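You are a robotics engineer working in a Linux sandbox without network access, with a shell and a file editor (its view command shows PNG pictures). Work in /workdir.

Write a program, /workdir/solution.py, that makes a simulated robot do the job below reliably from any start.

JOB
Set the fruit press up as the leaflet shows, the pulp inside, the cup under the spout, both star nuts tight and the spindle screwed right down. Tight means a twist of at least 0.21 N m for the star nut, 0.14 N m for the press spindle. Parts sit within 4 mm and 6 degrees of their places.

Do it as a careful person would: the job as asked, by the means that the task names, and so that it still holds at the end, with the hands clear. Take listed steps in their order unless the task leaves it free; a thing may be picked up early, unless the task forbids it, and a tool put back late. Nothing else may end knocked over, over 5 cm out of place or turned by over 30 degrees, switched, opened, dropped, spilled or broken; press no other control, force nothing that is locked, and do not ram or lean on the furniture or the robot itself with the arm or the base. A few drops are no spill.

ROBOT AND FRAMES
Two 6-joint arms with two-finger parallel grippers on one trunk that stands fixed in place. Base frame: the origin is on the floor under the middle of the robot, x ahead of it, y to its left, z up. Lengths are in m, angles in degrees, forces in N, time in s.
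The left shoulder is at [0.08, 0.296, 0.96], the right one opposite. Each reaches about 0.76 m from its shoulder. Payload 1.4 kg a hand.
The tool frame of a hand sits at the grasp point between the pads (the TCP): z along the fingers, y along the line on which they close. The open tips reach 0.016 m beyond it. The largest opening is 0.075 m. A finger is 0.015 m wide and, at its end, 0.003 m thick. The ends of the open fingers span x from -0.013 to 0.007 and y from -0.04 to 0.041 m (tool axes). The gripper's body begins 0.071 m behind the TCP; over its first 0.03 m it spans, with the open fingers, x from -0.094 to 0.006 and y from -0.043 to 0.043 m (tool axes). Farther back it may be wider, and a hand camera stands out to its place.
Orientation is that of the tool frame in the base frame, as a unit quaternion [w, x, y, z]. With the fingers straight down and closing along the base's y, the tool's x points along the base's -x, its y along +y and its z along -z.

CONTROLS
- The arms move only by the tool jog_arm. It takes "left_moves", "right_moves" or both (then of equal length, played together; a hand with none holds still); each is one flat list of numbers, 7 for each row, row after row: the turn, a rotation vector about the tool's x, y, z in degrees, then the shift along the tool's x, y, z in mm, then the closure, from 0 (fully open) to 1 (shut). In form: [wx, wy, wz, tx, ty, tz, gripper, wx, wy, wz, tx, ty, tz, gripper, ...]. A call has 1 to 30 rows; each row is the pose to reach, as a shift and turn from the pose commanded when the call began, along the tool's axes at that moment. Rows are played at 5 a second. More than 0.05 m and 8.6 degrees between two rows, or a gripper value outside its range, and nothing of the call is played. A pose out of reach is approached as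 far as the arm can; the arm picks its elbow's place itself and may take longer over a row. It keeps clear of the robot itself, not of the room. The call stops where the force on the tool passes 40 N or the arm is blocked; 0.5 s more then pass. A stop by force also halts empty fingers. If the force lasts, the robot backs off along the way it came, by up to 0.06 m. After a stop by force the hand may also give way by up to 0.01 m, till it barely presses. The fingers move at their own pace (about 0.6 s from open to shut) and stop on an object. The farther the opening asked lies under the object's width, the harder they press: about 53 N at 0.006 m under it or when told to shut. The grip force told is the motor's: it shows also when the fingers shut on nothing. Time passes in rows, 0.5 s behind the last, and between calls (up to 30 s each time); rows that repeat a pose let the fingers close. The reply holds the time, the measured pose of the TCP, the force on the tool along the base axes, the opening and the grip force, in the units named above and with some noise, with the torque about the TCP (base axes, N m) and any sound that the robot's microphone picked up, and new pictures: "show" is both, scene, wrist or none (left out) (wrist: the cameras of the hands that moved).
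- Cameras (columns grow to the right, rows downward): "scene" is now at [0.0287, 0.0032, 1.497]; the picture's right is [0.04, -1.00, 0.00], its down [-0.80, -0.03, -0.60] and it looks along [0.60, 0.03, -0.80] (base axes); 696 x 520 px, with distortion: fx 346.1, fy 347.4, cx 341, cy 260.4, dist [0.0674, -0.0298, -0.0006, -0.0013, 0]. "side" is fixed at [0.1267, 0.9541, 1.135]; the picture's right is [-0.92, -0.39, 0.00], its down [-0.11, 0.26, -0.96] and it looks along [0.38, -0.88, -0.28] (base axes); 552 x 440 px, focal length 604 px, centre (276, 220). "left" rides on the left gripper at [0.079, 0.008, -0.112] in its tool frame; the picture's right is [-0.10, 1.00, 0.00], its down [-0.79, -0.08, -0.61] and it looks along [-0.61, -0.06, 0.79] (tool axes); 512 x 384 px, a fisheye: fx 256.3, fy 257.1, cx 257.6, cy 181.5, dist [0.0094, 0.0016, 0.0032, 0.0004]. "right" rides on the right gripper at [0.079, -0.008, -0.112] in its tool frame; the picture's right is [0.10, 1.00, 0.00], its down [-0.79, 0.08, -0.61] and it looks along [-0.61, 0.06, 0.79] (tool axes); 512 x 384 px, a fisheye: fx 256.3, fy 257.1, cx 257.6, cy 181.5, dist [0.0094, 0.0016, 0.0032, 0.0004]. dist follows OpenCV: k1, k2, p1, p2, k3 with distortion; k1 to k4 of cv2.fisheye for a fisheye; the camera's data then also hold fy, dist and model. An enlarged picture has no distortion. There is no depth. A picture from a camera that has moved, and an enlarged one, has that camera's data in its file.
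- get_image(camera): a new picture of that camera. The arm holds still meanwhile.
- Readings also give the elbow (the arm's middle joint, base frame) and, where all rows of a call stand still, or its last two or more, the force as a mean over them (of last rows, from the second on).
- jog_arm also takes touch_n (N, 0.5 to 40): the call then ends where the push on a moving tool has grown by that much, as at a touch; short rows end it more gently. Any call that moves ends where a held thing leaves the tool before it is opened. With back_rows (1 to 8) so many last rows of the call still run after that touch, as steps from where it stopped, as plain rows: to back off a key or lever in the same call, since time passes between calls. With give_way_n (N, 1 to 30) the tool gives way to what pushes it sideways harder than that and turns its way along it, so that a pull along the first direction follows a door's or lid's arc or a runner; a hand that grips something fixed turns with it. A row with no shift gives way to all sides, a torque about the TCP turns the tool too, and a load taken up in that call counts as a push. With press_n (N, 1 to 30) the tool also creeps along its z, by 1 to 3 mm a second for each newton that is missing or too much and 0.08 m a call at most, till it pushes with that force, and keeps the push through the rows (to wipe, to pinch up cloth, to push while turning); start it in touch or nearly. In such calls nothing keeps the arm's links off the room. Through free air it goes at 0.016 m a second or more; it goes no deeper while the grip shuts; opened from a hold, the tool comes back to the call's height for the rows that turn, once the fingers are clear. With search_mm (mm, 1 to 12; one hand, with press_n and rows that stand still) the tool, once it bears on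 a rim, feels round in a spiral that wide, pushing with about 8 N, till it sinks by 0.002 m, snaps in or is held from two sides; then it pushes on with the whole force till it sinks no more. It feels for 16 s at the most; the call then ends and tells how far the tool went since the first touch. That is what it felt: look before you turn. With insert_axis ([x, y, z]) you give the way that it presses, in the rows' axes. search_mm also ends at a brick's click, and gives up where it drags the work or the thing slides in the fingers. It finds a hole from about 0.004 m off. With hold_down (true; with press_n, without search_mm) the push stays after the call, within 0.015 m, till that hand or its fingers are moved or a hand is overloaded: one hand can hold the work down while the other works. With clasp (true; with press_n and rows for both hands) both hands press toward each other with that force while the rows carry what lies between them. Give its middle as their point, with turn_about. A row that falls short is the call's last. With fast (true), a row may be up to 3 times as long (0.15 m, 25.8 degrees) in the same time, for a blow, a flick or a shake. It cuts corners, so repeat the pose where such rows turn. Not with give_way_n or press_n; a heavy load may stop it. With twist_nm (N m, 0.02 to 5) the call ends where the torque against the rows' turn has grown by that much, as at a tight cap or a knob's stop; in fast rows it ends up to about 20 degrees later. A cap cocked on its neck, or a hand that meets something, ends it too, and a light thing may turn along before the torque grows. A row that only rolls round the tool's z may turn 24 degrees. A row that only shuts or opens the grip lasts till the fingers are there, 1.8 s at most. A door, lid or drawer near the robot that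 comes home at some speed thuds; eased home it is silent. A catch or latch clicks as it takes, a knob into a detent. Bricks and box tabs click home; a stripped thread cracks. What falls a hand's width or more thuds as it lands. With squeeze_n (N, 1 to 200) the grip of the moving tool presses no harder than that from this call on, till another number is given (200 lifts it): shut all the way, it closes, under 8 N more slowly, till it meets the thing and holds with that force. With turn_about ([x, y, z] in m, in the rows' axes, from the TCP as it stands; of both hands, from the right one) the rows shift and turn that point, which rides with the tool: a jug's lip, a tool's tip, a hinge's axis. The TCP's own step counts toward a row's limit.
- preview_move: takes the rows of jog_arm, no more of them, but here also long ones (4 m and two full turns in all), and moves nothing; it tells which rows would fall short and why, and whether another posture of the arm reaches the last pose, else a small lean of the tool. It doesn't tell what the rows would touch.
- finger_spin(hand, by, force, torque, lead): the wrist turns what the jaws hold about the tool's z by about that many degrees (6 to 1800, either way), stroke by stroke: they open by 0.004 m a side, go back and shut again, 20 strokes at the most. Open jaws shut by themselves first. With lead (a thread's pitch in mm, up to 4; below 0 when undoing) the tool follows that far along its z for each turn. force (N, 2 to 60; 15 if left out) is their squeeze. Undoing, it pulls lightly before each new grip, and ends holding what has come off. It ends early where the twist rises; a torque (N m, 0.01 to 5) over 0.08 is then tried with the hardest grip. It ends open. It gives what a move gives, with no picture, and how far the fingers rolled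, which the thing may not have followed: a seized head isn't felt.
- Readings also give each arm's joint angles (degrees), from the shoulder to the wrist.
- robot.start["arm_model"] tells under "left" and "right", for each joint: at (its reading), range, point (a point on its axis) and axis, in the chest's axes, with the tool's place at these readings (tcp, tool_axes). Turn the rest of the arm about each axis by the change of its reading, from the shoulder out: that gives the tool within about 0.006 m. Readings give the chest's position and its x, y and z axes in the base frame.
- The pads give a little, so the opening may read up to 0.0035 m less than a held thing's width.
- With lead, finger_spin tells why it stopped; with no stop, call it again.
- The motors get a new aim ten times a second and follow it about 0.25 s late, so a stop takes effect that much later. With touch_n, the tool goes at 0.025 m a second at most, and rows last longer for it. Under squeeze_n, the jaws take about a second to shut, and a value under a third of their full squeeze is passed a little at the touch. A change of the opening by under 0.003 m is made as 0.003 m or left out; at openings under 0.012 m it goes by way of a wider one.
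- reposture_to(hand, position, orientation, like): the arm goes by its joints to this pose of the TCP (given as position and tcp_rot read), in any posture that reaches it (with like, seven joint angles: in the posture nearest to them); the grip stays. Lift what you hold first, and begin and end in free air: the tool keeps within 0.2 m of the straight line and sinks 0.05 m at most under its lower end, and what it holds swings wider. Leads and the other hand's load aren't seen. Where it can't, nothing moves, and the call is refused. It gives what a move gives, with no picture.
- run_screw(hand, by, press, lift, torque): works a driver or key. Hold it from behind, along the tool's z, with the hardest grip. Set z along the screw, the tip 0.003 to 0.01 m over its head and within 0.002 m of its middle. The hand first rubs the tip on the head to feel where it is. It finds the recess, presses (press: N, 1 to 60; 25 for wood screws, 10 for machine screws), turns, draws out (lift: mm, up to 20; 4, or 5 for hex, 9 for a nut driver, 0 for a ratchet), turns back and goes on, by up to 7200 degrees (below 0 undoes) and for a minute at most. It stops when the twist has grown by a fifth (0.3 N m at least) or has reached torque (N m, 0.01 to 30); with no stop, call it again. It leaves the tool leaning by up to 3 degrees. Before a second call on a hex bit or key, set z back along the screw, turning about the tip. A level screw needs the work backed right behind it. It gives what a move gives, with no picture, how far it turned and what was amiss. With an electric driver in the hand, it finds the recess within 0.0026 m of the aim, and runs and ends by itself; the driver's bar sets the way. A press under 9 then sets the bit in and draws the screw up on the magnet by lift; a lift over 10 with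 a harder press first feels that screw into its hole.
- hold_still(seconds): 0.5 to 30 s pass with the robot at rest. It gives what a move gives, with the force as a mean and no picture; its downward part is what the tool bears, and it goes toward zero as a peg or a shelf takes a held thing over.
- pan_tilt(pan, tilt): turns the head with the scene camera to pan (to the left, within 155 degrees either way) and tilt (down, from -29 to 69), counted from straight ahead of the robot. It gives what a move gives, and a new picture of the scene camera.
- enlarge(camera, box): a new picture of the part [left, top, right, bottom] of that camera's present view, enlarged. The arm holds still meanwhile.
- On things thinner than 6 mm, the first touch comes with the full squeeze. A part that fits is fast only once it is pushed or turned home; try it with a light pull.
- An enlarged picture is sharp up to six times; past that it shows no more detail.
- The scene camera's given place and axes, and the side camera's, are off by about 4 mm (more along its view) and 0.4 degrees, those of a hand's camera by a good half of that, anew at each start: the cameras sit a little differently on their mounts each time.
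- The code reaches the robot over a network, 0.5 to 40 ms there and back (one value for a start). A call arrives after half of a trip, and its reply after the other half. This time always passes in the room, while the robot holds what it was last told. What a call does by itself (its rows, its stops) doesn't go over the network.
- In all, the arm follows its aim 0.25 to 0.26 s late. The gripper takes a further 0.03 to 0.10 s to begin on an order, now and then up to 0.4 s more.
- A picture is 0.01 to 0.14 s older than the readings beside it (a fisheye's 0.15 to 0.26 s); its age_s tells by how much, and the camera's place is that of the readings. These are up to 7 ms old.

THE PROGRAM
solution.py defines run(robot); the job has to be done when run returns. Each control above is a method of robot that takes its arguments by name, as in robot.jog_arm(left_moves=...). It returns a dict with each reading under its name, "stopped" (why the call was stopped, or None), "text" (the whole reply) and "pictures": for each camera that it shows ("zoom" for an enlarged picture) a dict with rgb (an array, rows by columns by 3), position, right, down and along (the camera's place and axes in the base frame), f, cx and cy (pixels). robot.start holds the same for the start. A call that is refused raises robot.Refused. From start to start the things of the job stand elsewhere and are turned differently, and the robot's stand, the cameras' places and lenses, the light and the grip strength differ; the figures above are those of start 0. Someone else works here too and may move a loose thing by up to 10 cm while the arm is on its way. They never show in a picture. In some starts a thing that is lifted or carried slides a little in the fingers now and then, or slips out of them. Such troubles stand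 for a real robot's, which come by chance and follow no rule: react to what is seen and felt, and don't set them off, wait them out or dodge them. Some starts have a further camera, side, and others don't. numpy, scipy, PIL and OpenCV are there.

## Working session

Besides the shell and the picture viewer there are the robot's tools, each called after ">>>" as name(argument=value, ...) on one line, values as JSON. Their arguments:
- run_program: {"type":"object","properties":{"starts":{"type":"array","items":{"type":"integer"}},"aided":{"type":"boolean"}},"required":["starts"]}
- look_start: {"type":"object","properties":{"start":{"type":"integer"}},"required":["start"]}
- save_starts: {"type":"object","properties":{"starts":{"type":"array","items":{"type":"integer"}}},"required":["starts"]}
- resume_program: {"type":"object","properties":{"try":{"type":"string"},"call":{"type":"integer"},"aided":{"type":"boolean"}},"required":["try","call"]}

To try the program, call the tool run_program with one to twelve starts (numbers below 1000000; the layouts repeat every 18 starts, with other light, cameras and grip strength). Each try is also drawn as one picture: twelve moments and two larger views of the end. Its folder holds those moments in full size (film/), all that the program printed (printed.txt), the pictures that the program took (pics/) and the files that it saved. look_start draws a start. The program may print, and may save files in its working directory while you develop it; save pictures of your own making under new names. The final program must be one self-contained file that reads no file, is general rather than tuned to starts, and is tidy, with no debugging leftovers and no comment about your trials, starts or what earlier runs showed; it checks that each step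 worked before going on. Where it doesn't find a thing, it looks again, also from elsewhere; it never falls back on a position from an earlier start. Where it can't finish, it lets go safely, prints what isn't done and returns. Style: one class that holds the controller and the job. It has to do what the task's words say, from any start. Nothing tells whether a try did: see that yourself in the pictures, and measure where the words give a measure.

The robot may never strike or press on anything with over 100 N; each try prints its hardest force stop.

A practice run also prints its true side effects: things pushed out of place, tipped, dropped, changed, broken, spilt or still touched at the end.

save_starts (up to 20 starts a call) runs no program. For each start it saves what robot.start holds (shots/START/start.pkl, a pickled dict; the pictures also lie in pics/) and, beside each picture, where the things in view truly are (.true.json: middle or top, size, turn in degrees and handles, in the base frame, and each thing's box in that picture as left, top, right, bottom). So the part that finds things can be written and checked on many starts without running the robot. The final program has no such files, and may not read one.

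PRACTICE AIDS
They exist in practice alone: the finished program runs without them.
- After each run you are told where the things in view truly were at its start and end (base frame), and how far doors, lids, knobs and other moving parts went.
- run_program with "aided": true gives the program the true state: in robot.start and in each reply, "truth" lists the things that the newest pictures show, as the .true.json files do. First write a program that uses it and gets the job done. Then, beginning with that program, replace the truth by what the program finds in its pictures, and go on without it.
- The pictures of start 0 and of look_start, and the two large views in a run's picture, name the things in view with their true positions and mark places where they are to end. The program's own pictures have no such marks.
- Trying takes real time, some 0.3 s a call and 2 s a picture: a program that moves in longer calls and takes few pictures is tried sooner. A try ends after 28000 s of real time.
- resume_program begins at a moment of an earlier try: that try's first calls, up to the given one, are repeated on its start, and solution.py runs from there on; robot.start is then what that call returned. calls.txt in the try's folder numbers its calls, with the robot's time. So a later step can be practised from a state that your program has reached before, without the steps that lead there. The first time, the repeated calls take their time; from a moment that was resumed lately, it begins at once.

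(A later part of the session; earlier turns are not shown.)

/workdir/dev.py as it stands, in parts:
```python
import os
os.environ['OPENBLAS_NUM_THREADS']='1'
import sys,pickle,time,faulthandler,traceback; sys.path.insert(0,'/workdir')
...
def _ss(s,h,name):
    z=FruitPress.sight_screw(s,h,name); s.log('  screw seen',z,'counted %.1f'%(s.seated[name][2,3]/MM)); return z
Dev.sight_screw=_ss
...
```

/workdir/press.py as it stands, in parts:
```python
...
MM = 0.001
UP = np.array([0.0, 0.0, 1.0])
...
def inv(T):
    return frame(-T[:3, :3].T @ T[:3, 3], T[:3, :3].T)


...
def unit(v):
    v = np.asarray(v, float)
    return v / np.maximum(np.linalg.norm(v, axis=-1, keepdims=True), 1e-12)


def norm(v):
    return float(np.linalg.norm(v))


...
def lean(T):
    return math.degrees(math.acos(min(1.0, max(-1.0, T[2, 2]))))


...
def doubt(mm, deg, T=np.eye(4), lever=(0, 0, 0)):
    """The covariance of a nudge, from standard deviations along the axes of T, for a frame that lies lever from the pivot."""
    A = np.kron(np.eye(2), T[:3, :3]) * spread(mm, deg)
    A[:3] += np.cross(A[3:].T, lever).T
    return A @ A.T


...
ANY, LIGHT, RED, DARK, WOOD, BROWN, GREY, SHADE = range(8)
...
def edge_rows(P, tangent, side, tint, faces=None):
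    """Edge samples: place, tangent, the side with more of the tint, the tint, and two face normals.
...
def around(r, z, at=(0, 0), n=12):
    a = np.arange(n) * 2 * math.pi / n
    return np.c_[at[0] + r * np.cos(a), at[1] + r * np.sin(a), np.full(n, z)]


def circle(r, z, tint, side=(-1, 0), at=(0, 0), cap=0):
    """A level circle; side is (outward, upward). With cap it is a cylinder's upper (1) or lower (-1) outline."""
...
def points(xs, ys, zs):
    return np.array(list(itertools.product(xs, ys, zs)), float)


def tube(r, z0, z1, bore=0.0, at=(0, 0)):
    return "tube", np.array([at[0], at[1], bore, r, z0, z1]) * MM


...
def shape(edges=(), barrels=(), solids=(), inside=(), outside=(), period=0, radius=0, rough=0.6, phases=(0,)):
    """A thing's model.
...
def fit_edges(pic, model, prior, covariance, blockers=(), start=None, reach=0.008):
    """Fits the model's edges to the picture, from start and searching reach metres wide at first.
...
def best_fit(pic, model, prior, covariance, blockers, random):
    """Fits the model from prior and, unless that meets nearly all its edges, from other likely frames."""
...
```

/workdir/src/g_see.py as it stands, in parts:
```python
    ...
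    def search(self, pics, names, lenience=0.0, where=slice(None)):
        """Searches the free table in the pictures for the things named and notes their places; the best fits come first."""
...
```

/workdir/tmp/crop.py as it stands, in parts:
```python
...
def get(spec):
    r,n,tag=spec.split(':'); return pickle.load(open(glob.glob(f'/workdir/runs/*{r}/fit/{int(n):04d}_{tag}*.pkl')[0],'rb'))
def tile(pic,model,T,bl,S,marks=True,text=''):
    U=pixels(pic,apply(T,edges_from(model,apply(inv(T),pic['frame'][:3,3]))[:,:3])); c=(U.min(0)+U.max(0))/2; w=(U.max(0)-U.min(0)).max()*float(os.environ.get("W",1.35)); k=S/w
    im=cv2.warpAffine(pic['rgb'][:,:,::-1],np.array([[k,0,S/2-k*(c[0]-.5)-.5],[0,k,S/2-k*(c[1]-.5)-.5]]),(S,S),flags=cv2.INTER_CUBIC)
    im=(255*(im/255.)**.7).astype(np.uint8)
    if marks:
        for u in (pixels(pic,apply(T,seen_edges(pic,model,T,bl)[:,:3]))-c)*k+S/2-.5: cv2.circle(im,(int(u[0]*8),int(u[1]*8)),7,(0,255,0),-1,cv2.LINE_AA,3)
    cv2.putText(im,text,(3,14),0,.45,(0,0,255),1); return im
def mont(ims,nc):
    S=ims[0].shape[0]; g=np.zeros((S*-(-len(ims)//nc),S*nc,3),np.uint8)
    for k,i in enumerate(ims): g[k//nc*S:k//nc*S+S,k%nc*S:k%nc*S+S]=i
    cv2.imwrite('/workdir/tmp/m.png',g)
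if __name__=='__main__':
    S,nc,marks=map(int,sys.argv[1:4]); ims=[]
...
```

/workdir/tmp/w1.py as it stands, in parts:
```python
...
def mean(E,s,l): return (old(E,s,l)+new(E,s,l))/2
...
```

View /workdir/tmp/m.png

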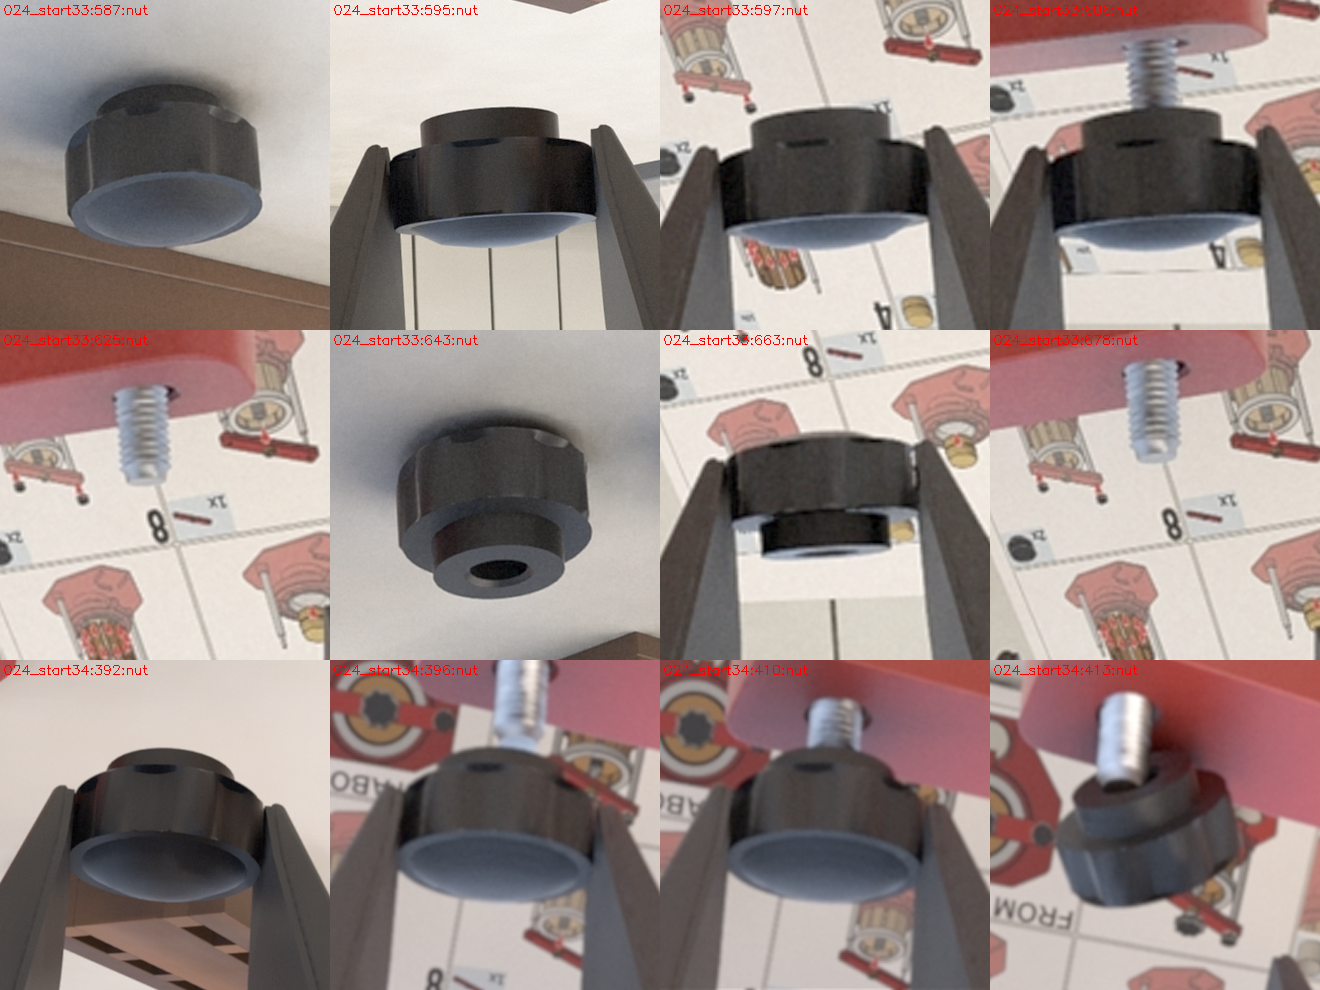

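```bash
cd /workdir && cat > tmp/nut1.py <<'E'
import sys,glob,re,pickle; sys.path.insert(0,'/workdir')
import os; os.environ['OPENBLAS_NUM_THREADS']='1'
from press import *
cv2.setNumThreads(1); np.set_printoptions(precision=2,suppress=True,linewidth=200)
def nut(hub=9.7,r=14.4,z1=5.4,z2=15.4,dome=2.2,rough=.35,barrel=True):
    domes=[edge_rows(around(a,z,n=24),np.cross(UP,around(1,0,n=24)),-UP,ANY,(unit(around(1,0,n=24)*s0+UP),unit(around(1,0,n=24)*s1+UP))) for a,z,s0,s1 in ((4.1,z2+dome*(1-1/9),dome*.027,dome*.081),(8.2,z2+dome*(1-4/9),dome*.081,dome*.135))] if dome else []
    return shape([circle(r, z2, ANY), circle(r, z2, DARK, cap=1), circle(12.3, z2, ANY), circle(r-.1, z1, DARK, cap=-1),circle(hub, 0, DARK, cap=-1),*domes],
      [(0, 0, r, 6.5, 14.5, DARK)]*barrel+[(0,0,hub,.6,4.8,DARK)]*3*(dome>0), [tube(r, z1, z2), tube(hub, 0, z2)]+[tube(8,0,z2+dome*.7)]*(dome>0),[(DARK, points([0], [0], [10]), around(11.5, 10, n=12))], [around(24, 9), around(31, 9)], 0, 23, rough)
def load(kind):
    out=[]
    for f in sorted(glob.glob('/workdir/runs/02[2-4]_*/log.txt')):
        L=open(f).read().split('\n')
        for i,l in enumerate(L):
            if (kind=='seat' and 'screw seen' in l and 'None' not in l and 'nut' in L[i-1]) or (kind=='hand' and ' held ' in l and 'nut' in L[i-1]) or (kind=='table' and 'looked' in l and 'nut' in L[i-1]):
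                n=int(l[1:l.index(' ')]); g=glob.glob(f[:-7]+'fit/%04d_nut*.pkl'%n)
                if g: out.append((f[14:25]+':%d'%n,g[0]))
    return out
if __name__=='__main__':
    C=[(k,pickle.load(open(g,'rb'))) for k,g in load(sys.argv[1])[::int(sys.argv[2])]]
    print(len(C))
    for kw in eval(sys.argv[3]):
        m=nut(**kw); R=[]
        for k,(pic,tag,model,(prior,cov),T0,bl) in C:
            ray=unit(T0[:3,3]-pic['frame'][:3,3])
            f=fit_edges(pic,m,T0,doubt(6,.5),bl,reach=.0015); d=(f['frame']-T0)[:3,3]/MM
            R.append((f['share'],d@ray,norm(d-ray*(d@ray)),np.degrees(np.arcsin(-ray[2])),norm(T0[:3,3]-pic['frame'][:3,3])/MM))
        R=np.array(R); print(kw,'mean',R.mean(0),'med',np.median(R,0),'sd',R.std(0))
E
timeout 500 python tmp/nut1.py seat 3 "[dict(dome=0),dict(),dict(barrel=False),dict(barrel=False,hub=9.5),dict(barrel=False,hub=9.9),dict(dome=3),dict(dome=1.5)]"
```

```text
73
{'dome': 0} mean [  0.77   0.09   0.17  40.16 160.19] med [  0.78   0.     0.11  42.35 157.07] sd [ 0.06  1.    0.19 14.41  8.54]
{} mean [  0.76   0.04   0.16  40.16 160.19] med [  0.76  -0.02   0.1   42.35 157.07] sd [ 0.06  0.94  0.18 14.41  8.54]
{'barrel': False} mean [  0.76   0.     0.15  40.16 160.19] med [  0.75  -0.08   0.09  42.35 157.07] sd [ 0.05  0.86  0.17 14.41  8.54]
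{'barrel': False, 'hub': 9.5} mean [  0.76  -0.1    0.15  40.16 160.19] med [  0.75  -0.1    0.1   42.35 157.07] sd [ 0.05  0.81  0.18 14.41  8.54]
{'barrel': False, 'hub': 9.9} mean [  0.76   0.12   0.16  40.16 160.19] med [  0.75   0.02   0.11  42.35 157.07] sd [ 0.06  0.99  0.17 14.41  8.54]
{'dome': 3} mean [  0.77   0.03   0.16  40.16 160.19] med [  0.78  -0.03   0.11  42.35 157.07] sd [ 0.06  0.95  0.18 14.41  8.54]
{'dome': 1.5} mean [  0.77   0.04   0.16  40.16 160.19] med [  0.78  -0.02   0.11  42.35 157.07] sd [ 0.06  0.94  0.18 14.41  8.54]
```

```bash
cd /workdir && cat > tmp/nut2.py <<'E'
import sys; sys.path.insert(0,'/workdir/tmp')
from nut1 import *
from crop import *
os.environ['W']='1.4'
kw=eval(sys.argv[1]); m=nut(**kw); ims=[]
for spec in sys.argv[2:]:
    pic,tag,model,(prior,cov),T,bl=get(spec)
    ray=unit(prior[:3,3]-pic['frame'][:3,3])
    f=best_fit(pic,m,prior,doubt(5,2),bl,np.random.default_rng(0)); d=(f['frame']-prior)[:3,3]/MM
    print(spec,'%.2f'%f['share'],'along %.1f'%(d@ray),d,'lean %.1f'%lean(f['frame']), 'in tool',(inv(bl[-1][1])@f['frame'])[:3,3]/MM,'prior',(inv(bl[-1][1])@prior)[:3,3]/MM)
    ims.append(tile(pic,m,f['frame'],bl,440,True,spec))
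mont(ims,3)
E
timeout 100 python tmp/nut2.py "dict()" 024_start33:595:nut 024_start33:597:nut 024_start33:606:nut 024_start34:392:nut 024_start34:396:nut 024_start33:587:nut
```

```text
024_start33:595:nut 0.82 along 0.5 [ 0.49  0.1  -0.18] lean 1.5 in tool [ 6.91 -0.27 18.81] prior [ 7.05 -0.   18.37]
024_start33:597:nut 0.77 along 3.1 [ 2.95 -0.9  -0.38] lean 0.3 in tool [ 5.16  0.04 21.11] prior [ 6.98 -0.18 18.6 ]
024_start33:606:nut 0.77 along 1.8 [ 1.36 -1.5   0.05] lean 1.3 in tool [ 2.18 -1.11 28.87] prior [ 3.24 -0.21 27.39]
024_start34:392:nut 0.64 along 0.3 [-0.38  0.51  0.27] lean 2.5 in tool [ 5.34  0.5  20.51] prior [ 5.83 -0.   20.51]
024_start34:396:nut 0.75 along 0.7 [ 0.44  0.69 -0.2 ] lean 0.7 in tool [ 3.34  0.79 23.18] prior [ 3.73  0.24 22.67]
024_start33:587:nut 0.78 along -1.6 [-1.2  -2.06 -0.96] lean 0.4 in tool [39.16 -1.93 45.08] prior [36.91 -1.32 46.15]
```

View /workdir/tmp/m.png

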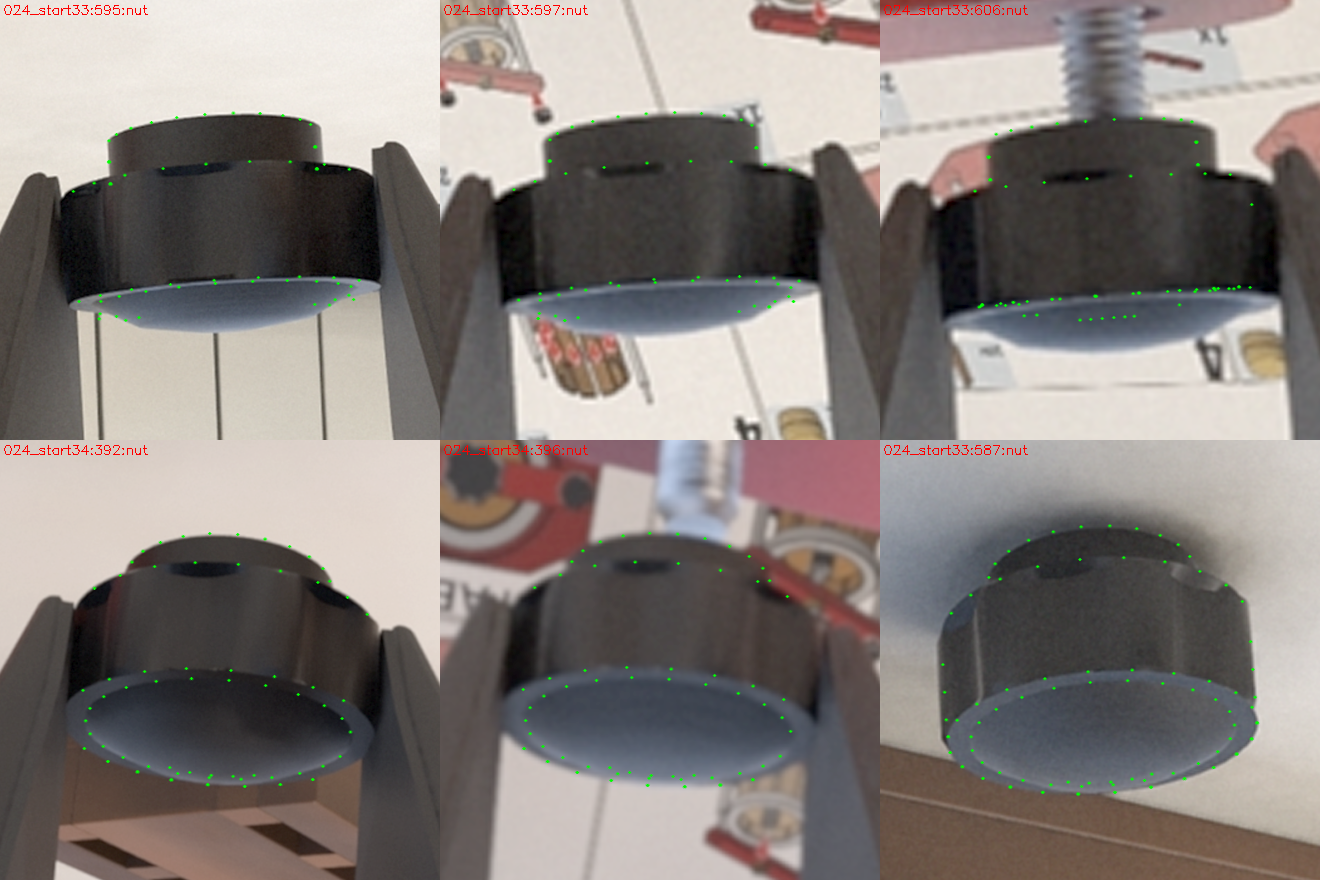

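```bash
cd /workdir && cat > tmp/stat6.py <<'E'
import sys,re,glob,numpy as np
for f in sorted(glob.glob('/workdir/runs/02[1-4]_*/log.txt')):
    L=open(f).read().split('\n')
    for i,l in enumerate(L):
        if ' held ' in l and 'measure' in L[i-1] and 'measure' in L[i-2]:
            a,b=[re.search(r'measure (\w+) ([\d.]+)/([\d.]+) (.*)',x) for x in (L[i-2],L[i-1])]
            if a[1]!=b[1]: continue
            q=lambda m:(float(m[2])+2*float(m[3]))/3 if float(m[2])>.5 else float(m[2])
            v=np.array(b[4].split(),float)
            if q(b)>q(a)+.1 and np.linalg.norm(v[:3])>2.5 and float(b[2])>.5:
                t=re.search(r'TRUTH \w+ (\S+ \S+ \S+) tilt',l)
                print(f[14:25],l[1:l.index(' ')],a[1],a[2],b[2],'move',b[4],'| err',t[1] if t else '')
E
python tmp/stat6.py | cut -c1-120 | tail -70
```

```text
024_start23 93 stave0 0.71 0.84 move 0.0 0.3 -2.7 0.8 0.1 -0.5 | err -0.3 -0.5 -0.0
024_start23 115 stave1 0.74 0.91 move 0.9 -0.8 -3.7 -0.2 -0.3 -0.4 | err -1.1 -0.6 0.6
024_start23 174 stave3 0.65 0.79 move -8.2 0.2 3.2 0.1 2.4 0.2 | err -6.2 0.1 3.5
024_start23 801 plate 0.14 0.93 move -1.8 -0.0 -2.4 -0.1 2.2 0.1 | err 1.5 -0.7 -1.1
024_start23 1219 cup 0.32 0.80 move 2.1 -1.6 -0.2 -1.3 -1.5 -0.1 | err 
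024_start25 150 stave2 0.67 0.85 move -0.3 -0.3 -3.6 -2.1 0.0 1.7 | err 11.4 -6.4 6.5
024_start25 239 stave0 0.67 0.81 move 1.7 -0.3 -1.9 -0.1 -1.0 -0.8 | err -0.8 -1.5 -0.8
024_start30 592 spindle 0.52 0.78 move -13.7 -8.0 17.1 -13.7 8.4 -6.6 | err 
024_start31 358 plate 0.21 0.89 move -9.0 0.9 1.4 1.3 19.2 0.7 | err 1.0 0.4 -0.9
024_start32 130 stave3 0.64 0.77 move -1.0 -3.3 2.1 -0.4 0.1 0.5 | err -3.3 0.6 1.3
024_start32 327 stave2 0.54 0.89 move 3.1 -3.7 -8.3 0.6 -1.3 0.4 | err 0.5 1.4 1.8
024_start33 597 nut1 0.57 0.86 move 7.1 -2.8 -2.7 3.1 7.3 0.0 | err 
024_start33 663 nut1 0.61 0.76 move -1.5 0.6 5.6 -0.1 -1.0 0.2 | err 
024_start33 665 nut1 0.59 0.74 move 1.7 -0.9 -5.7 0.9 1.8 0.1 | err 
024_start34 284 stave9 0.65 0.87 move 0.6 0.1 -3.1 -1.3 1.5 -0.0 | err 2.7 -0.1 -1.4
024_start34 394 nut0 0.68 0.81 move 2.5 0.5 -0.9 0.1 -0.2 0.0 | err 
024_start35 47 strainer 0.59 0.81 move -0.8 -0.1 -2.6 -1.1 2.9 0.0 | err 0.3 0.1 -0.7
024_start35 133 stave4 0.65 0.83 move -3.0 -2.0 0.1 -0.8 1.1 2.2 | err 0.4 -0.5 1.5
024_start35 199 stave4 0.67 0.95 move 2.2 -1.4 -1.8 -1.5 -2.0 -0.8 | err -1.2 -0.2 0.6
024_start35 272 stave3 0.63 0.96 move 4.2 -0.2 -0.6 -0.2 -2.8 -0.1 | err -0.5 0.3 -0.3
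024_start35 299 stave8 0.45 0.88 move 3.7 7.5 4.6 0.0 0.6 1.7 | err 5.4 0.7 6.9
```

```bash
cd /workdir && grep -H '!!' runs/0[12]*_*/log.txt | grep -v -i -E "twist|torque" | sed -E 's/runs\///; s/\/log.txt//' | cut -c1-190 | tail -50; cat src/f_core.py | sed -n 1,387p
```

```text
015_start4:[114 247s]   !! stopped in row 6 (left hand): the held thing left the tool; the commanded pose is now the measured one []
015_start4:[160 373s]   !! stopped in row 1 (left hand): the held thing left the tool; the commanded pose is now the measured one []
016_start4:[157 413s]   !! stopped in row 21 (left hand): the held thing left the tool; the commanded pose is now the measured one []
020_start4:[178 488s]   !! stopped in row 2 (left hand): the force on the tool changed by as much as was asked; the commanded pose now lies on the row's line, as far along as the tool got []
022_start11:[41 134s]   !! stopped in row 6 (right hand): the held thing left the tool; the commanded pose is now the measured one []
023_start19:[304 596s]   !! stopped in row 7 (right hand): the held thing left the tool; the commanded pose is now the measured one []
023_start21:[354 691s]   !! stopped in row 4 (right hand): the force on the tool passed its limit at 40 N (the readings are from after the stop); the commanded pose is now the measured one [
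023_start23:[79 176s]   !! stopped in row 6 (left hand): the held thing left the tool; the commanded pose is now the measured one []
023_start28:[55 123s]   !! stopped in row 23 (right hand): the held thing left the tool; the commanded pose is now the measured one []
024_start28:[90 200s]   !! stopped in row 7 (left hand): the held thing left the tool; the commanded pose is now the measured one []
024_start35:[779 1552s]   !! stopped in row 10 (right hand): the arm was blocked (hand on something outside); the commanded pose is now the measured one []
024_start35:[782 1557s]   !! stopped in row 5 (right hand): the arm was blocked (hand on something outside); the commanded pose is now the measured one []
024_start35:[790 1574s]   !! stopped in row 2 (right hand): the arm was blocked; the commanded pose is now the measured one []
024_start35:[802 1598s]   !! stopped in row 5 (right hand): the arm was blocked (hand on something outside); the commanded pose is now the measured one []
024_start35:[884 1772s]   !! stopped in row 9 (right hand): the force on the tool passed its limit at 40 N (the readings are from after the stop); the commanded pose is now the measured one 
024_start35:[911 1829s]   !! stopped in row 9 (right hand): the force on the tool passed its limit at 40 N (the readings are from after the stop); the commanded pose is now the measured one 
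024_start35:[939 1887s]   !! stopped in row 9 (right hand): the force on the tool passed its limit at 40 N (the readings are from after the stop); the commanded pose is now the measured one 


# ---------------------------------------------------------------- the controller and the job

# What is calibrated. For each arm: its joints' zero errors, their backlash, its camera's mount, its own stand, and
# what error is left in the present posture. Then the scene camera's mount and the place of the base.
ZERO, LASH, MOUNT, STAND, DRIFT = ({h: np.arange(6) + 6 * k + 30 * i for i, h in enumerate(HANDS)} for k in range(5))
MOUNT["scene"], BASE = np.arange(60, 66), np.arange(66, 72)
DRIFT_SPREAD = spread(0.35, 0.05)
PARK = {h: np.radians([60 * SIDE[h], -15, 110, 80, 0, 0]) for h in HANDS}
PLATFORM = prism(oblong(-400, 160, -440, 440), 0, 850)
# The arms stop where, by their readings, they come this near to the platform.
GUARD = 0.017
NO_GAP = 0.03
HOVER = 44.0
EASY = 5.0
TRIES = 8
HEAD_VIEWS = ((0, 56), (20, 50), (-20, 50))
LOOSE = ("rack", "beam", "plate", "hoop", "strainer", "parcel", "block", "cup", "spindle", "nut0", "nut1")


class FruitPress:
    """A step that cannot be done raises RuntimeError."""

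    def __init__(self, robot):
        self.robot = robot
        self.random = np.random.default_rng(0)
        chest = np.array(robot.start["chest position"])
        self.shoulder = {h: chest + [0.06, 0.3 * SIDE[h], 0] for h in HANDS}
        arm = np.r_[np.radians([1.5, 1.2, 1.2, 2.5, 2.5, 2.5, 0.12, 0.08, 0.06, 0.06, 0.08, 0.1]), spread(2, 0.3),
                    spread((5, 5, 3), (0.5, 0.6, 0.1)), DRIFT_SPREAD]
        self.cal = np.zeros(72)
        self.cal_doubt = np.diag(np.r_[arm, arm, spread((4, 4, 6), 0.4), spread((50, 50, 6), (0.03, 0.03, 10))] ** 2)
        self.calibrated = set()
        self.read, self.q = {}, {}
        self.lash_side = {h: np.zeros(6) for h in HANDS}
        self.note(robot.start)
        self.aim = dict(self.q)
        self.lag = {h: np.stack([np.radians([0, -0.25, -0.15, 0, 0, 0]), JOINT_FRICTION], 1) for h in HANDS}
        self.lag_doubt = {h: np.tile(np.diag(np.radians([0.2, 0.25]) ** 2), (6, 1, 1)) for h in HANDS}
        self.opening = {h: FULL_OPENING for h in HANDS}
        self.lens = {c: dict(robot.start["pictures"][c]) for c in (*HANDS, "scene")}
        self.camera_place = {h: apply(inv(self.read[h]), self.lens[h]["position"]) for h in HANDS}
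        for c in self.lens:
            self.locate_camera(c, self.lens[c])
        self.place = {}
        self.shapes = dict(SHAPES)
        self.table = 0.74
        self.ground = None
        self.held = None
        self.seated = {}
        self.racked = {}
        self.traces = {}
        self.tried = []
        self.adrift = set()

    # ------------------------------------------------------------ readings and calibration

    def note(self, reply):
        self.last = reply
        for h in HANDS:
            self.read[h] = frame(reply[h + "_position"], Rotation.from_quat(np.roll(reply[h + "_tcp_rot"], -1)).as_matrix())
            self.follow(h, joints_for(self.shoulder[h], self.read[h]))
        return reply

    def follow(self, h, q):
        """Notes that the motors have gone on to q: backlash is taken up and the error left over fades."""
        step, self.q[h] = q - self.q.get(h, q), q
        self.lash_side[h] = np.clip(self.lash_side[h] + step / math.radians(0.15), -1, 1)
        keep = math.exp(-max(0.0, math.degrees(norm(step)) - 0.3) / 25)
        self.cal[DRIFT[h]] *= keep
        self.cal_doubt[DRIFT[h]] *= keep
        self.cal_doubt[:, DRIFT[h]] *= keep
        self.cal_doubt[DRIFT[h], DRIFT[h]] += (1 - keep ** 2) * DRIFT_SPREAD ** 2

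    def joints(self, h):
        """Where the joints truly are."""
        return self.q[h] + self.cal[ZERO[h]] - self.cal[LASH[h]] * self.lash_side[h]

    def stand(self, h, cal=None):
        """Takes frames from where the arm's model has them to where they are."""
        return nudged(frame(self.shoulder[h]), (self.cal if cal is None else cal)[STAND[h]]) @ frame(-self.shoulder[h])

    def tools_at(self, h, Q):
        return self.stand(h) @ chain(self.shoulder[h], Q)[0]

    def tool(self, h):
        return nudged(self.tools_at(h, self.joints(h)), self.cal[DRIFT[h]])

    def joints_at(self, h, T):
        return joints_for(self.shoulder[h], inv(self.stand(h)) @ np.asarray(T))

    def room_in_joints(self, h, Q):
        return np.minimum(joint_room(Q - self.cal[ZERO[h]]), np.degrees(Q[..., 2] - JOINT_LOW[2]) / 3)

    def gap(self, h):
        return self.last[h + "_finger_gap"] / MM

    def locate_camera(self, camera, pic):
        """Notes what is needed to place a picture's camera under any calibration."""
        pic["camera"], pic["given"] = camera, camera_frame(pic)
        if camera in HANDS:
            pic["given"] = frame(self.camera_place[camera], self.read[camera][:3, :3].T @ pic["given"][:3, :3])
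            pic["q"], pic["lash_side"] = self.q[camera], self.lash_side[camera]
        pic["frame"] = self.camera_at(pic, self.cal)
        return pic

    def camera_at(self, pic, cal):
        h = pic["camera"]
        if h == "scene":
            A = np.kron(np.eye(2), self.lens[h]["given"][:3, :3])
            return nudged(pic["given"], A @ cal[MOUNT[h]])
        T = self.stand(h, cal) @ chain(self.shoulder[h], pic["q"] + cal[ZERO[h]] - cal[LASH[h]] * pic["lash_side"])[0]
        return nudged(T, cal[DRIFT[h]]) @ nudged(pic["given"], cal[MOUNT[h]])

    def apparent_base(self, pic, cal):
        """Where the base would seem to be in the picture if cal were the truth, and how that changes with cal."""
        def seems(x):
            return pic["frame"] @ inv(self.camera_at(pic, x)) @ nudged(self.place["base"], x[BASE])

        h, T, J = pic["camera"], seems(cal), np.zeros((6, len(cal)))
        for i in np.r_[MOUNT[h], BASE, (*ZERO[h], *LASH[h], *STAND[h], *DRIFT[h]) if h in HANDS else ()].astype(int):
            J[:, i] = gap_to(T, seems(cal + 1e-5 * (np.arange(len(cal)) == i))) * 1e5
        return T, J

    def sight_base(self, pic, least=0.42):
        """Measures the base in the picture and improves the calibration by it. Tells whether it was seen."""
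        expected, J = self.apparent_base(pic, self.cal)
        S = J @ self.cal_doubt @ J.T
        width = float(np.sqrt(np.trace(S[:3, :3])))
        model, blockers = self.model_of("base"), self.blockers(pic, *self.parts_of("base"))
        for _ in range(1 if width < 0.003 else 4):
            fit = best_fit(pic, model, expected, 2 * S + doubt(0.7, 0.15), blockers, self.random)
            if fit["share"] > least:
                break
        else:
            return False
        noise = np.linalg.inv(fit["information"] + np.linalg.inv(doubt(30, 10))) + doubt((0.2, 0.2, 0.5), 0.1, pic["frame"])
        cal = self.cal
        for _ in range(3 if width > 0.003 else 1):
            expected, J = self.apparent_base(pic, cal) if cal is not self.cal else (expected, J)
            K = self.cal_doubt @ J.T @ np.linalg.inv(J @ self.cal_doubt @ J.T + noise)
            cal = self.cal + K @ (gap_to(expected, fit["frame"]) + J @ (cal - self.cal))
        self.cal_doubt = self.cal_doubt - K @ J @ self.cal_doubt
        self.cal_doubt = (self.cal_doubt + self.cal_doubt.T) / 2
        self.put_base(nudged(self.place["base"], cal[BASE]))
        self.cal, self.cal[BASE] = cal, 0
        pic["frame"] = self.camera_at(pic, self.cal)
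        return True

    def loosen_base(self, mm=0.2, deg=0.1):
        """Allows for the base having been pushed by about so much."""
        self.cal_doubt[BASE, BASE] += spread((mm, mm, 0), (0, 0, deg)) ** 2

    def put_base(self, T):
        """Notes the base's place, with all that sits on it; the table's height goes by it."""
        for name in self.place:
            self.place[name] = frame((T[2, 3] - self.table) * UP) @ self.place[name]
        self.place["base"], self.table = T, T[2, 3]
        self.place.update({name: T @ seat for name, seat in self.seated.items()})

    # ------------------------------------------------------------ moving

    def friction(self, h, q):
        """How far each joint trails its aim; the shoulder's friction grows with the reach."""
        reach = UPPER_ARM * math.sin(q[1]) + FOREARM * math.sin(q[1] + q[2] - FOREARM_KINK)
        return self.lag[h][:, 1] + np.radians([0, 1.7 * (reach - 0.36), 0, 0, 0, 0])

    def sag(self, h, q, force, point):
        """How much farther the joints must be aimed to exert this force at a point (in the tool's frame)."""
        J = jacobian(self.shoulder[h], q, apply(chain(self.shoulder[h], q)[0], point))
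        return J[:3].T @ force / JOINT_STIFFNESS

    def play(self, h, path, rest=0, press=0.0, free=True, **options):
        """Takes the arm along a path of joint angles, aiming beyond it by what friction and load hold it back.

        rest rows are added at the end, press newtons push downward there, and free tells that nothing is touched.
        """
        q, way, side, aims = self.joints(h), np.zeros(6), self.lash_side[h], []
        for k, goal in enumerate(path):
            way = np.clip(way + (goal - q) / math.radians(0.08), -1, 1)
            side = np.clip(side + (goal - q) / math.radians(0.15), -1, 1)
            q = goal
            lift = (self.held["weight"] if self.held and self.held["hand"] == h else 0.0) - press * (k + 1) / len(path)
            point = self.held["grip"][:3, 3] if self.held else np.zeros(3)
            aims.append(goal - self.cal[ZERO[h]] + self.cal[LASH[h]] * side + self.lag[h][:, 0] + self.friction(h, goal) * way
                        + (self.sag(h, goal, lift * UP, point) if lift else 0))
        done = self.send(h, aims + aims[-1:] * rest, path, **options)
        if done and free and rest >= 2:
            self.learn_lag(h, way, path[-1] - self.joints(h))
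        return done

    def send(self, h, aims, path=(), **options):
        """Plays the aims as rows, with more rows where a step is too long. Tells whether it got to their end."""
        rows = [(self.aim[h], chain(self.shoulder[h], self.aim[h])[0])]
        for aim in np.clip(aims, JOINT_LOW - 0.02, JOINT_HIGH + 0.02):
            start, step = rows[-1][0], gap_to(rows[-1][1], chain(self.shoulder[h], aim)[0])
            n = max(1, math.ceil(max(norm(step[:3]) / 0.047, math.degrees(norm(step[3:])) / 8.2) / (2 if options.get("fast") else 1)))
            rows += [(q, chain(self.shoulder[h], q)[0]) for q in np.linspace(start, aim, n + 1)[1:]]
        for q in path[2:-3]:
            self.follow(h, q - self.cal[ZERO[h]])
        for first in range(1, len(rows), 30):
            chunk, origin = rows[first:first + 30], inv(rows[first - 1][1])
            moves = [np.r_[np.degrees(rotvec(origin @ T)), (origin @ T)[:3, 3] / MM, 1 - self.opening[h] / FULL_OPENING] for _, T in chunk]
            reply = self.robot.jog_arm(**{h + "_moves": np.ravel(moves).tolist()}, **options)
            self.aim[h] = chunk[-1][0]
            stopped = bool(reply["stopped"]) or "as far as the arm can" in reply["text"]
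            if stopped or first + 30 >= len(rows):
                self.note(reply)
            if stopped:
                self.aim[h] = self.q[h]
                self.fix_aim(h)
            if self.carried(h) and self.gap(h) < max(0.4 * self.held["gap"], self.held["gap"] - 12):
                name, self.held = self.held["name"], None
                self.trace(name, flat(*self.tool(h)[:2, 3], self.table) @ self.rests(name)[0])
                raise RuntimeError(f"the {name} slipped out of the fingers")
            if stopped:
                return False
        return True

    def fix_aim(self, h):
        """A stop leaves the motors aiming at an unknown pose; this gives them the one noted as their aim."""
        T = chain(self.shoulder[h], self.aim[h])[0]
        try:
            self.note(self.robot.reposture_to(hand=h, position=T[:3, 3].tolist(), like=self.last[h + "_joint angles"],
                                              orientation=np.roll(Rotation.from_matrix(T[:3, :3]).as_quat(), 1).tolist()))
            self.adrift.discard(h)
        except self.robot.Refused:
            self.adrift.add(h)

    def learn_lag(self, h, way, miss):
        """Improves each moved joint's bias and friction by how far it fell short."""
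        for j in np.flatnonzero((np.abs(way) > 0.99) & (np.abs(miss) < math.radians(2.5))):
            P, row = self.lag_doubt[h][j] + np.diag(np.radians([0.07, 0.04]) ** 2), np.array([1, way[j]])
            K = P @ row / (row @ P @ row + JOINT_SCATTER[j] ** 2)
            lag = self.lag[h][j] + K * np.clip(miss[j], -0.01, 0.01)
            self.lag[h][j] = np.clip(lag, [-0.01, 0.6 * JOINT_FRICTION[j]], [0.01, 1.6 * JOINT_FRICTION[j]])
            self.lag_doubt[h][j] = P - np.outer(K, row @ P)

    def line_to(self, h, T, step=12.0):
        """Joint angles along the straight way of the tool to T, about step millimetres apart and easing off at the end."""
        start, drift = self.tools_at(h, self.joints(h)), self.cal[DRIFT[h]]
        way = gap_to(start, nudged(T, -drift))
        n = max(2, math.ceil(1.3 * max(norm(way[:3]) / MM / step, math.degrees(norm(way[3:])) / 6)))
        return self.joints_at(h, [nudged(start, way * math.sin(math.pi / 2 * k / n)) for k in range(1, n + 1)])

    def glide(self, h, T, step=12.0, rest=3, **options):
        path = self.line_to(h, T, step)
        if self.room_in_joints(h, path).min() < min(0.0, self.room_in_joints(h, self.joints(h))) - 1:
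            raise RuntimeError("a straight move is out of reach")
        return self.play(h, path, rest, **options)

    def settle(self, h, goal, tolerance, point=np.eye(4), tries=5):
        """Brings a frame that rides with the tool to goal, moving only those joints that are worth their scatter."""
        for _ in range(tries):
            q, now = self.joints(h), self.tool(h) @ point
            error = gap_to(now, goal) / tolerance
            if norm(error[:2]) < 1 and np.abs(error).max() < 1:
                return True
            J, choices = jacobian(self.shoulder[h], q, apply(inv(self.stand(h)), now[:3, 3])) / tolerance[:, None], []
            for moved in map(np.array, itertools.product((0, 1), repeat=6)):
                A = J * moved
                step = np.linalg.solve(A.T @ A + 50 * np.eye(6), A.T @ error)
                step *= np.abs(step) > math.radians(0.08)
                choices.append((np.sum((error - J @ step) ** 2) + np.sum((J * JOINT_SCATTER * (step != 0)) ** 2), step))
            step = min(choices, key=lambda c: c[0])[1]
            if not step.any():
                break
            self.play(h, [q + step / 2, q + step], 3)
        return np.abs(gap_to(self.tool(h) @ point, goal) / tolerance).max() < 2

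    def come_to_rest(self, h):
        """Waits until the arm has stopped swinging."""
        for _ in range(12):
            before = self.q[h]
            self.note(self.robot.hold_still(seconds=0.5))
            if np.abs(self.q[h] - before).max() < math.radians(0.15):
                break

    def set_opening(self, h, opening, **options):
        self.opening[h] = opening
        self.send(h, [self.aim[h]] * 2, **options)

    # ------------------------------------------------------------ keeping clear

    def shape_of(self, name):
        return self.shapes[kind_of(name)]

    def body_clearance(self, h, P, margin):
        """The distance of the hand's and wrist's spheres P (posture, sphere, 3) from the robot's stand and its other, parked arm."""
        y = -SIDE[h]
        body = [tube(75, 850, 1050, at=(60, 300 * SIDE[h])), prism(oblong(-200, 90, -110, 110), 0, 1600),
                tube(110, 850, 1330, at=(80, 340 * y)), tube(90, 985, 1330, at=(150, 465 * y))]
        d, near = np.full(P.shape[:2], np.inf), P[..., 0] < 0.32
        near[:, -2:] = False
        d[near] = np.minimum(distance(body, P[near]), distance([PLATFORM], P[near]) - margin)
        return d

    def clearance(self, h, Q, opening, skip=(), carried=None, fine=False):
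        """For each posture in Q the least distance of hand, wrist and carried part (name, grip) from anything else.

        With fine, as for a slow and measured move, the fingertips' distance counts up to threefold.
        """
        spheres = hand_spheres(SIDE[h], round(opening))
        own = len(spheres)
        if carried:
            edges = self.shape_of(carried[0])["edges"][::3, :3]
            spheres = np.vstack([spheres, np.c_[apply(carried[1], edges), np.zeros(len(edges))]])
            skip = (*skip, carried[0])
        Q = np.atleast_2d(Q)
        centres, radii = arm_spheres(self.shoulder[h], Q, spheres)
        P = apply(self.stand(h), centres.reshape(-1, 3))
        d = self.body_clearance(h, P.reshape(centres.shape), 0.0)
        close = np.flatnonzero(d.min(1) < 0.1)
        as_read = arm_spheres(self.shoulder[h], Q[close] - self.cal[ZERO[h]], spheres)[0]
        d[close] = np.minimum(d[close], self.body_clearance(h, as_read, GUARD))
        d = np.minimum(d.ravel(), np.minimum(P[:, 2] - self.table, P[:, 1] - self.ground[:, 1].min()))
        low = np.flatnonzero(P[:, 2] < self.table + 0.36)
        for name, T in self.place.items():
            if name not in skip:
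                model = self.shape_of(name)
                near = low[((P[low] - T[:3, 3]) ** 2).sum(1) < (model["radius"] + 0.06) ** 2]
                d[near] = np.minimum(d[near], distance(model["solids"], apply(inv(T), P[near])))
        d = d.reshape(len(centres), -1) - radii
        d[:, :own] *= np.interp(spheres[:own, 2], [-0.04, 0], [1, 3]) if fine else 1
        return np.minimum(np.delete(d, np.s_[own:len(spheres)], 1).min(1), d[:, own:len(spheres)].min(1, initial=NO_GAP))

    def carried(self, h):
        return (self.held["name"], self.held["grip"]) if self.held and self.held["hand"] == h else None

    def joint_path(self, h, stops):
        """Joint angles through the stops, in rows as long as they may be. It eases in and out at each, or the arm would swing."""
        rows = []
        for a, b in zip(stops, stops[1:]):
            T = chain(self.shoulder[h], np.linspace(a, b, 11))[0]
            way, turn = np.linalg.norm(np.diff(T[:, :3, 3], axis=0), axis=1), np.linalg.norm(np.diff(T[:, :3, :3], axis=0), axis=(1, 2))
            n = math.ceil(max(way.sum() / 0.04, math.degrees(turn.sum() / math.sqrt(2)) / 7, np.degrees(np.abs(b - a) / JOINT_STEP).max())) + 3
            speed = np.minimum(3.5, np.minimum(np.arange(1, n + 1), np.arange(n, 0, -1)))
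            rows.append(a + np.outer(np.cumsum(speed) / speed.sum(), b - a))
        return np.vstack(rows)

    def route(self, h, goal):
        """A clear path from the present posture to goal: direct, over lifted postures, or over the best of these varied."""
        start, carried, opening = self.joints(h), self.carried(h), max(self.gap(h), self.opening[h])
        ends, ends_at = self.clearance(h, [start, goal], opening, carried=carried), self.tools_at(h, [start, goal])[:, :3, 3]

        def lifted(t, mm):
            return self.joints_at(h, raised(self.tools_at(h, start + t * (goal - start)), mm))

        options = [np.zeros((0, 6))] + [[lifted(t, mm) for t in at] for mm in (25, 55, 95, 150) for at in ([0.5], [0, 1], [0, 0.5, 1])]
        best = (np.inf,)
        for k in range(len(options) + 250):
            vias = options[k] if k < len(options) else best[2] + self.random.normal(0, 0.1, best[2].shape) * (self.random.random(best[2].shape) < 0.4)
            vias = np.clip(vias, JOINT_LOW + [0.08, 0.08, 0.2, 0.08, 0.08, 0.08] + self.cal[ZERO[h]], JOINT_HIGH - 0.08 + self.cal[ZERO[h]])
            path = self.joint_path(h, [start, *vias, goal])
            fine = np.vstack([path, (path[1:] + path[:-1]) / 2])
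            away = np.linalg.norm(self.tools_at(h, fine)[:, :3, 3] - ends_at[:, None], axis=2)
            need = np.minimum(0.02 if h in self.calibrated else 0.029, (ends[:, None] - 0.002 + 0.15 * away).min(0))
            short = (need - self.clearance(h, fine, opening, carried=carried)).clip(0)
            if short.max() < (1 if k < len(options) else 2.5) * MM:
                return path
            if len(vias) > 1 and short.sum() < best[0]:
                best = (short.sum(), short.max(), vias, path)
        if best[1] > 8 * MM:
            raise RuntimeError("there is no clear way for the arm")
        return best[3]

    def travel(self, h, goal, rest):
        for _ in range(3):
            if h in self.adrift:
                self.fix_aim(h)
            if self.play(h, self.route(h, goal), rest):
                return
        raise RuntimeError("the arm is blocked")

    def go(self, h, goal, rest=4):
        """Takes the arm to the posture goal, after parking the other one."""
        self.park(HANDS[h == "left"])
        self.travel(h, goal, rest)

    def parked(self, h):
        return np.abs(self.q[h] - PARK[h]).max() < math.radians(10)

    def park(self, *hands):
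        for h in hands:
            if not self.parked(h):
                self.travel(h, PARK[h] + self.cal[ZERO[h]], 0)
```

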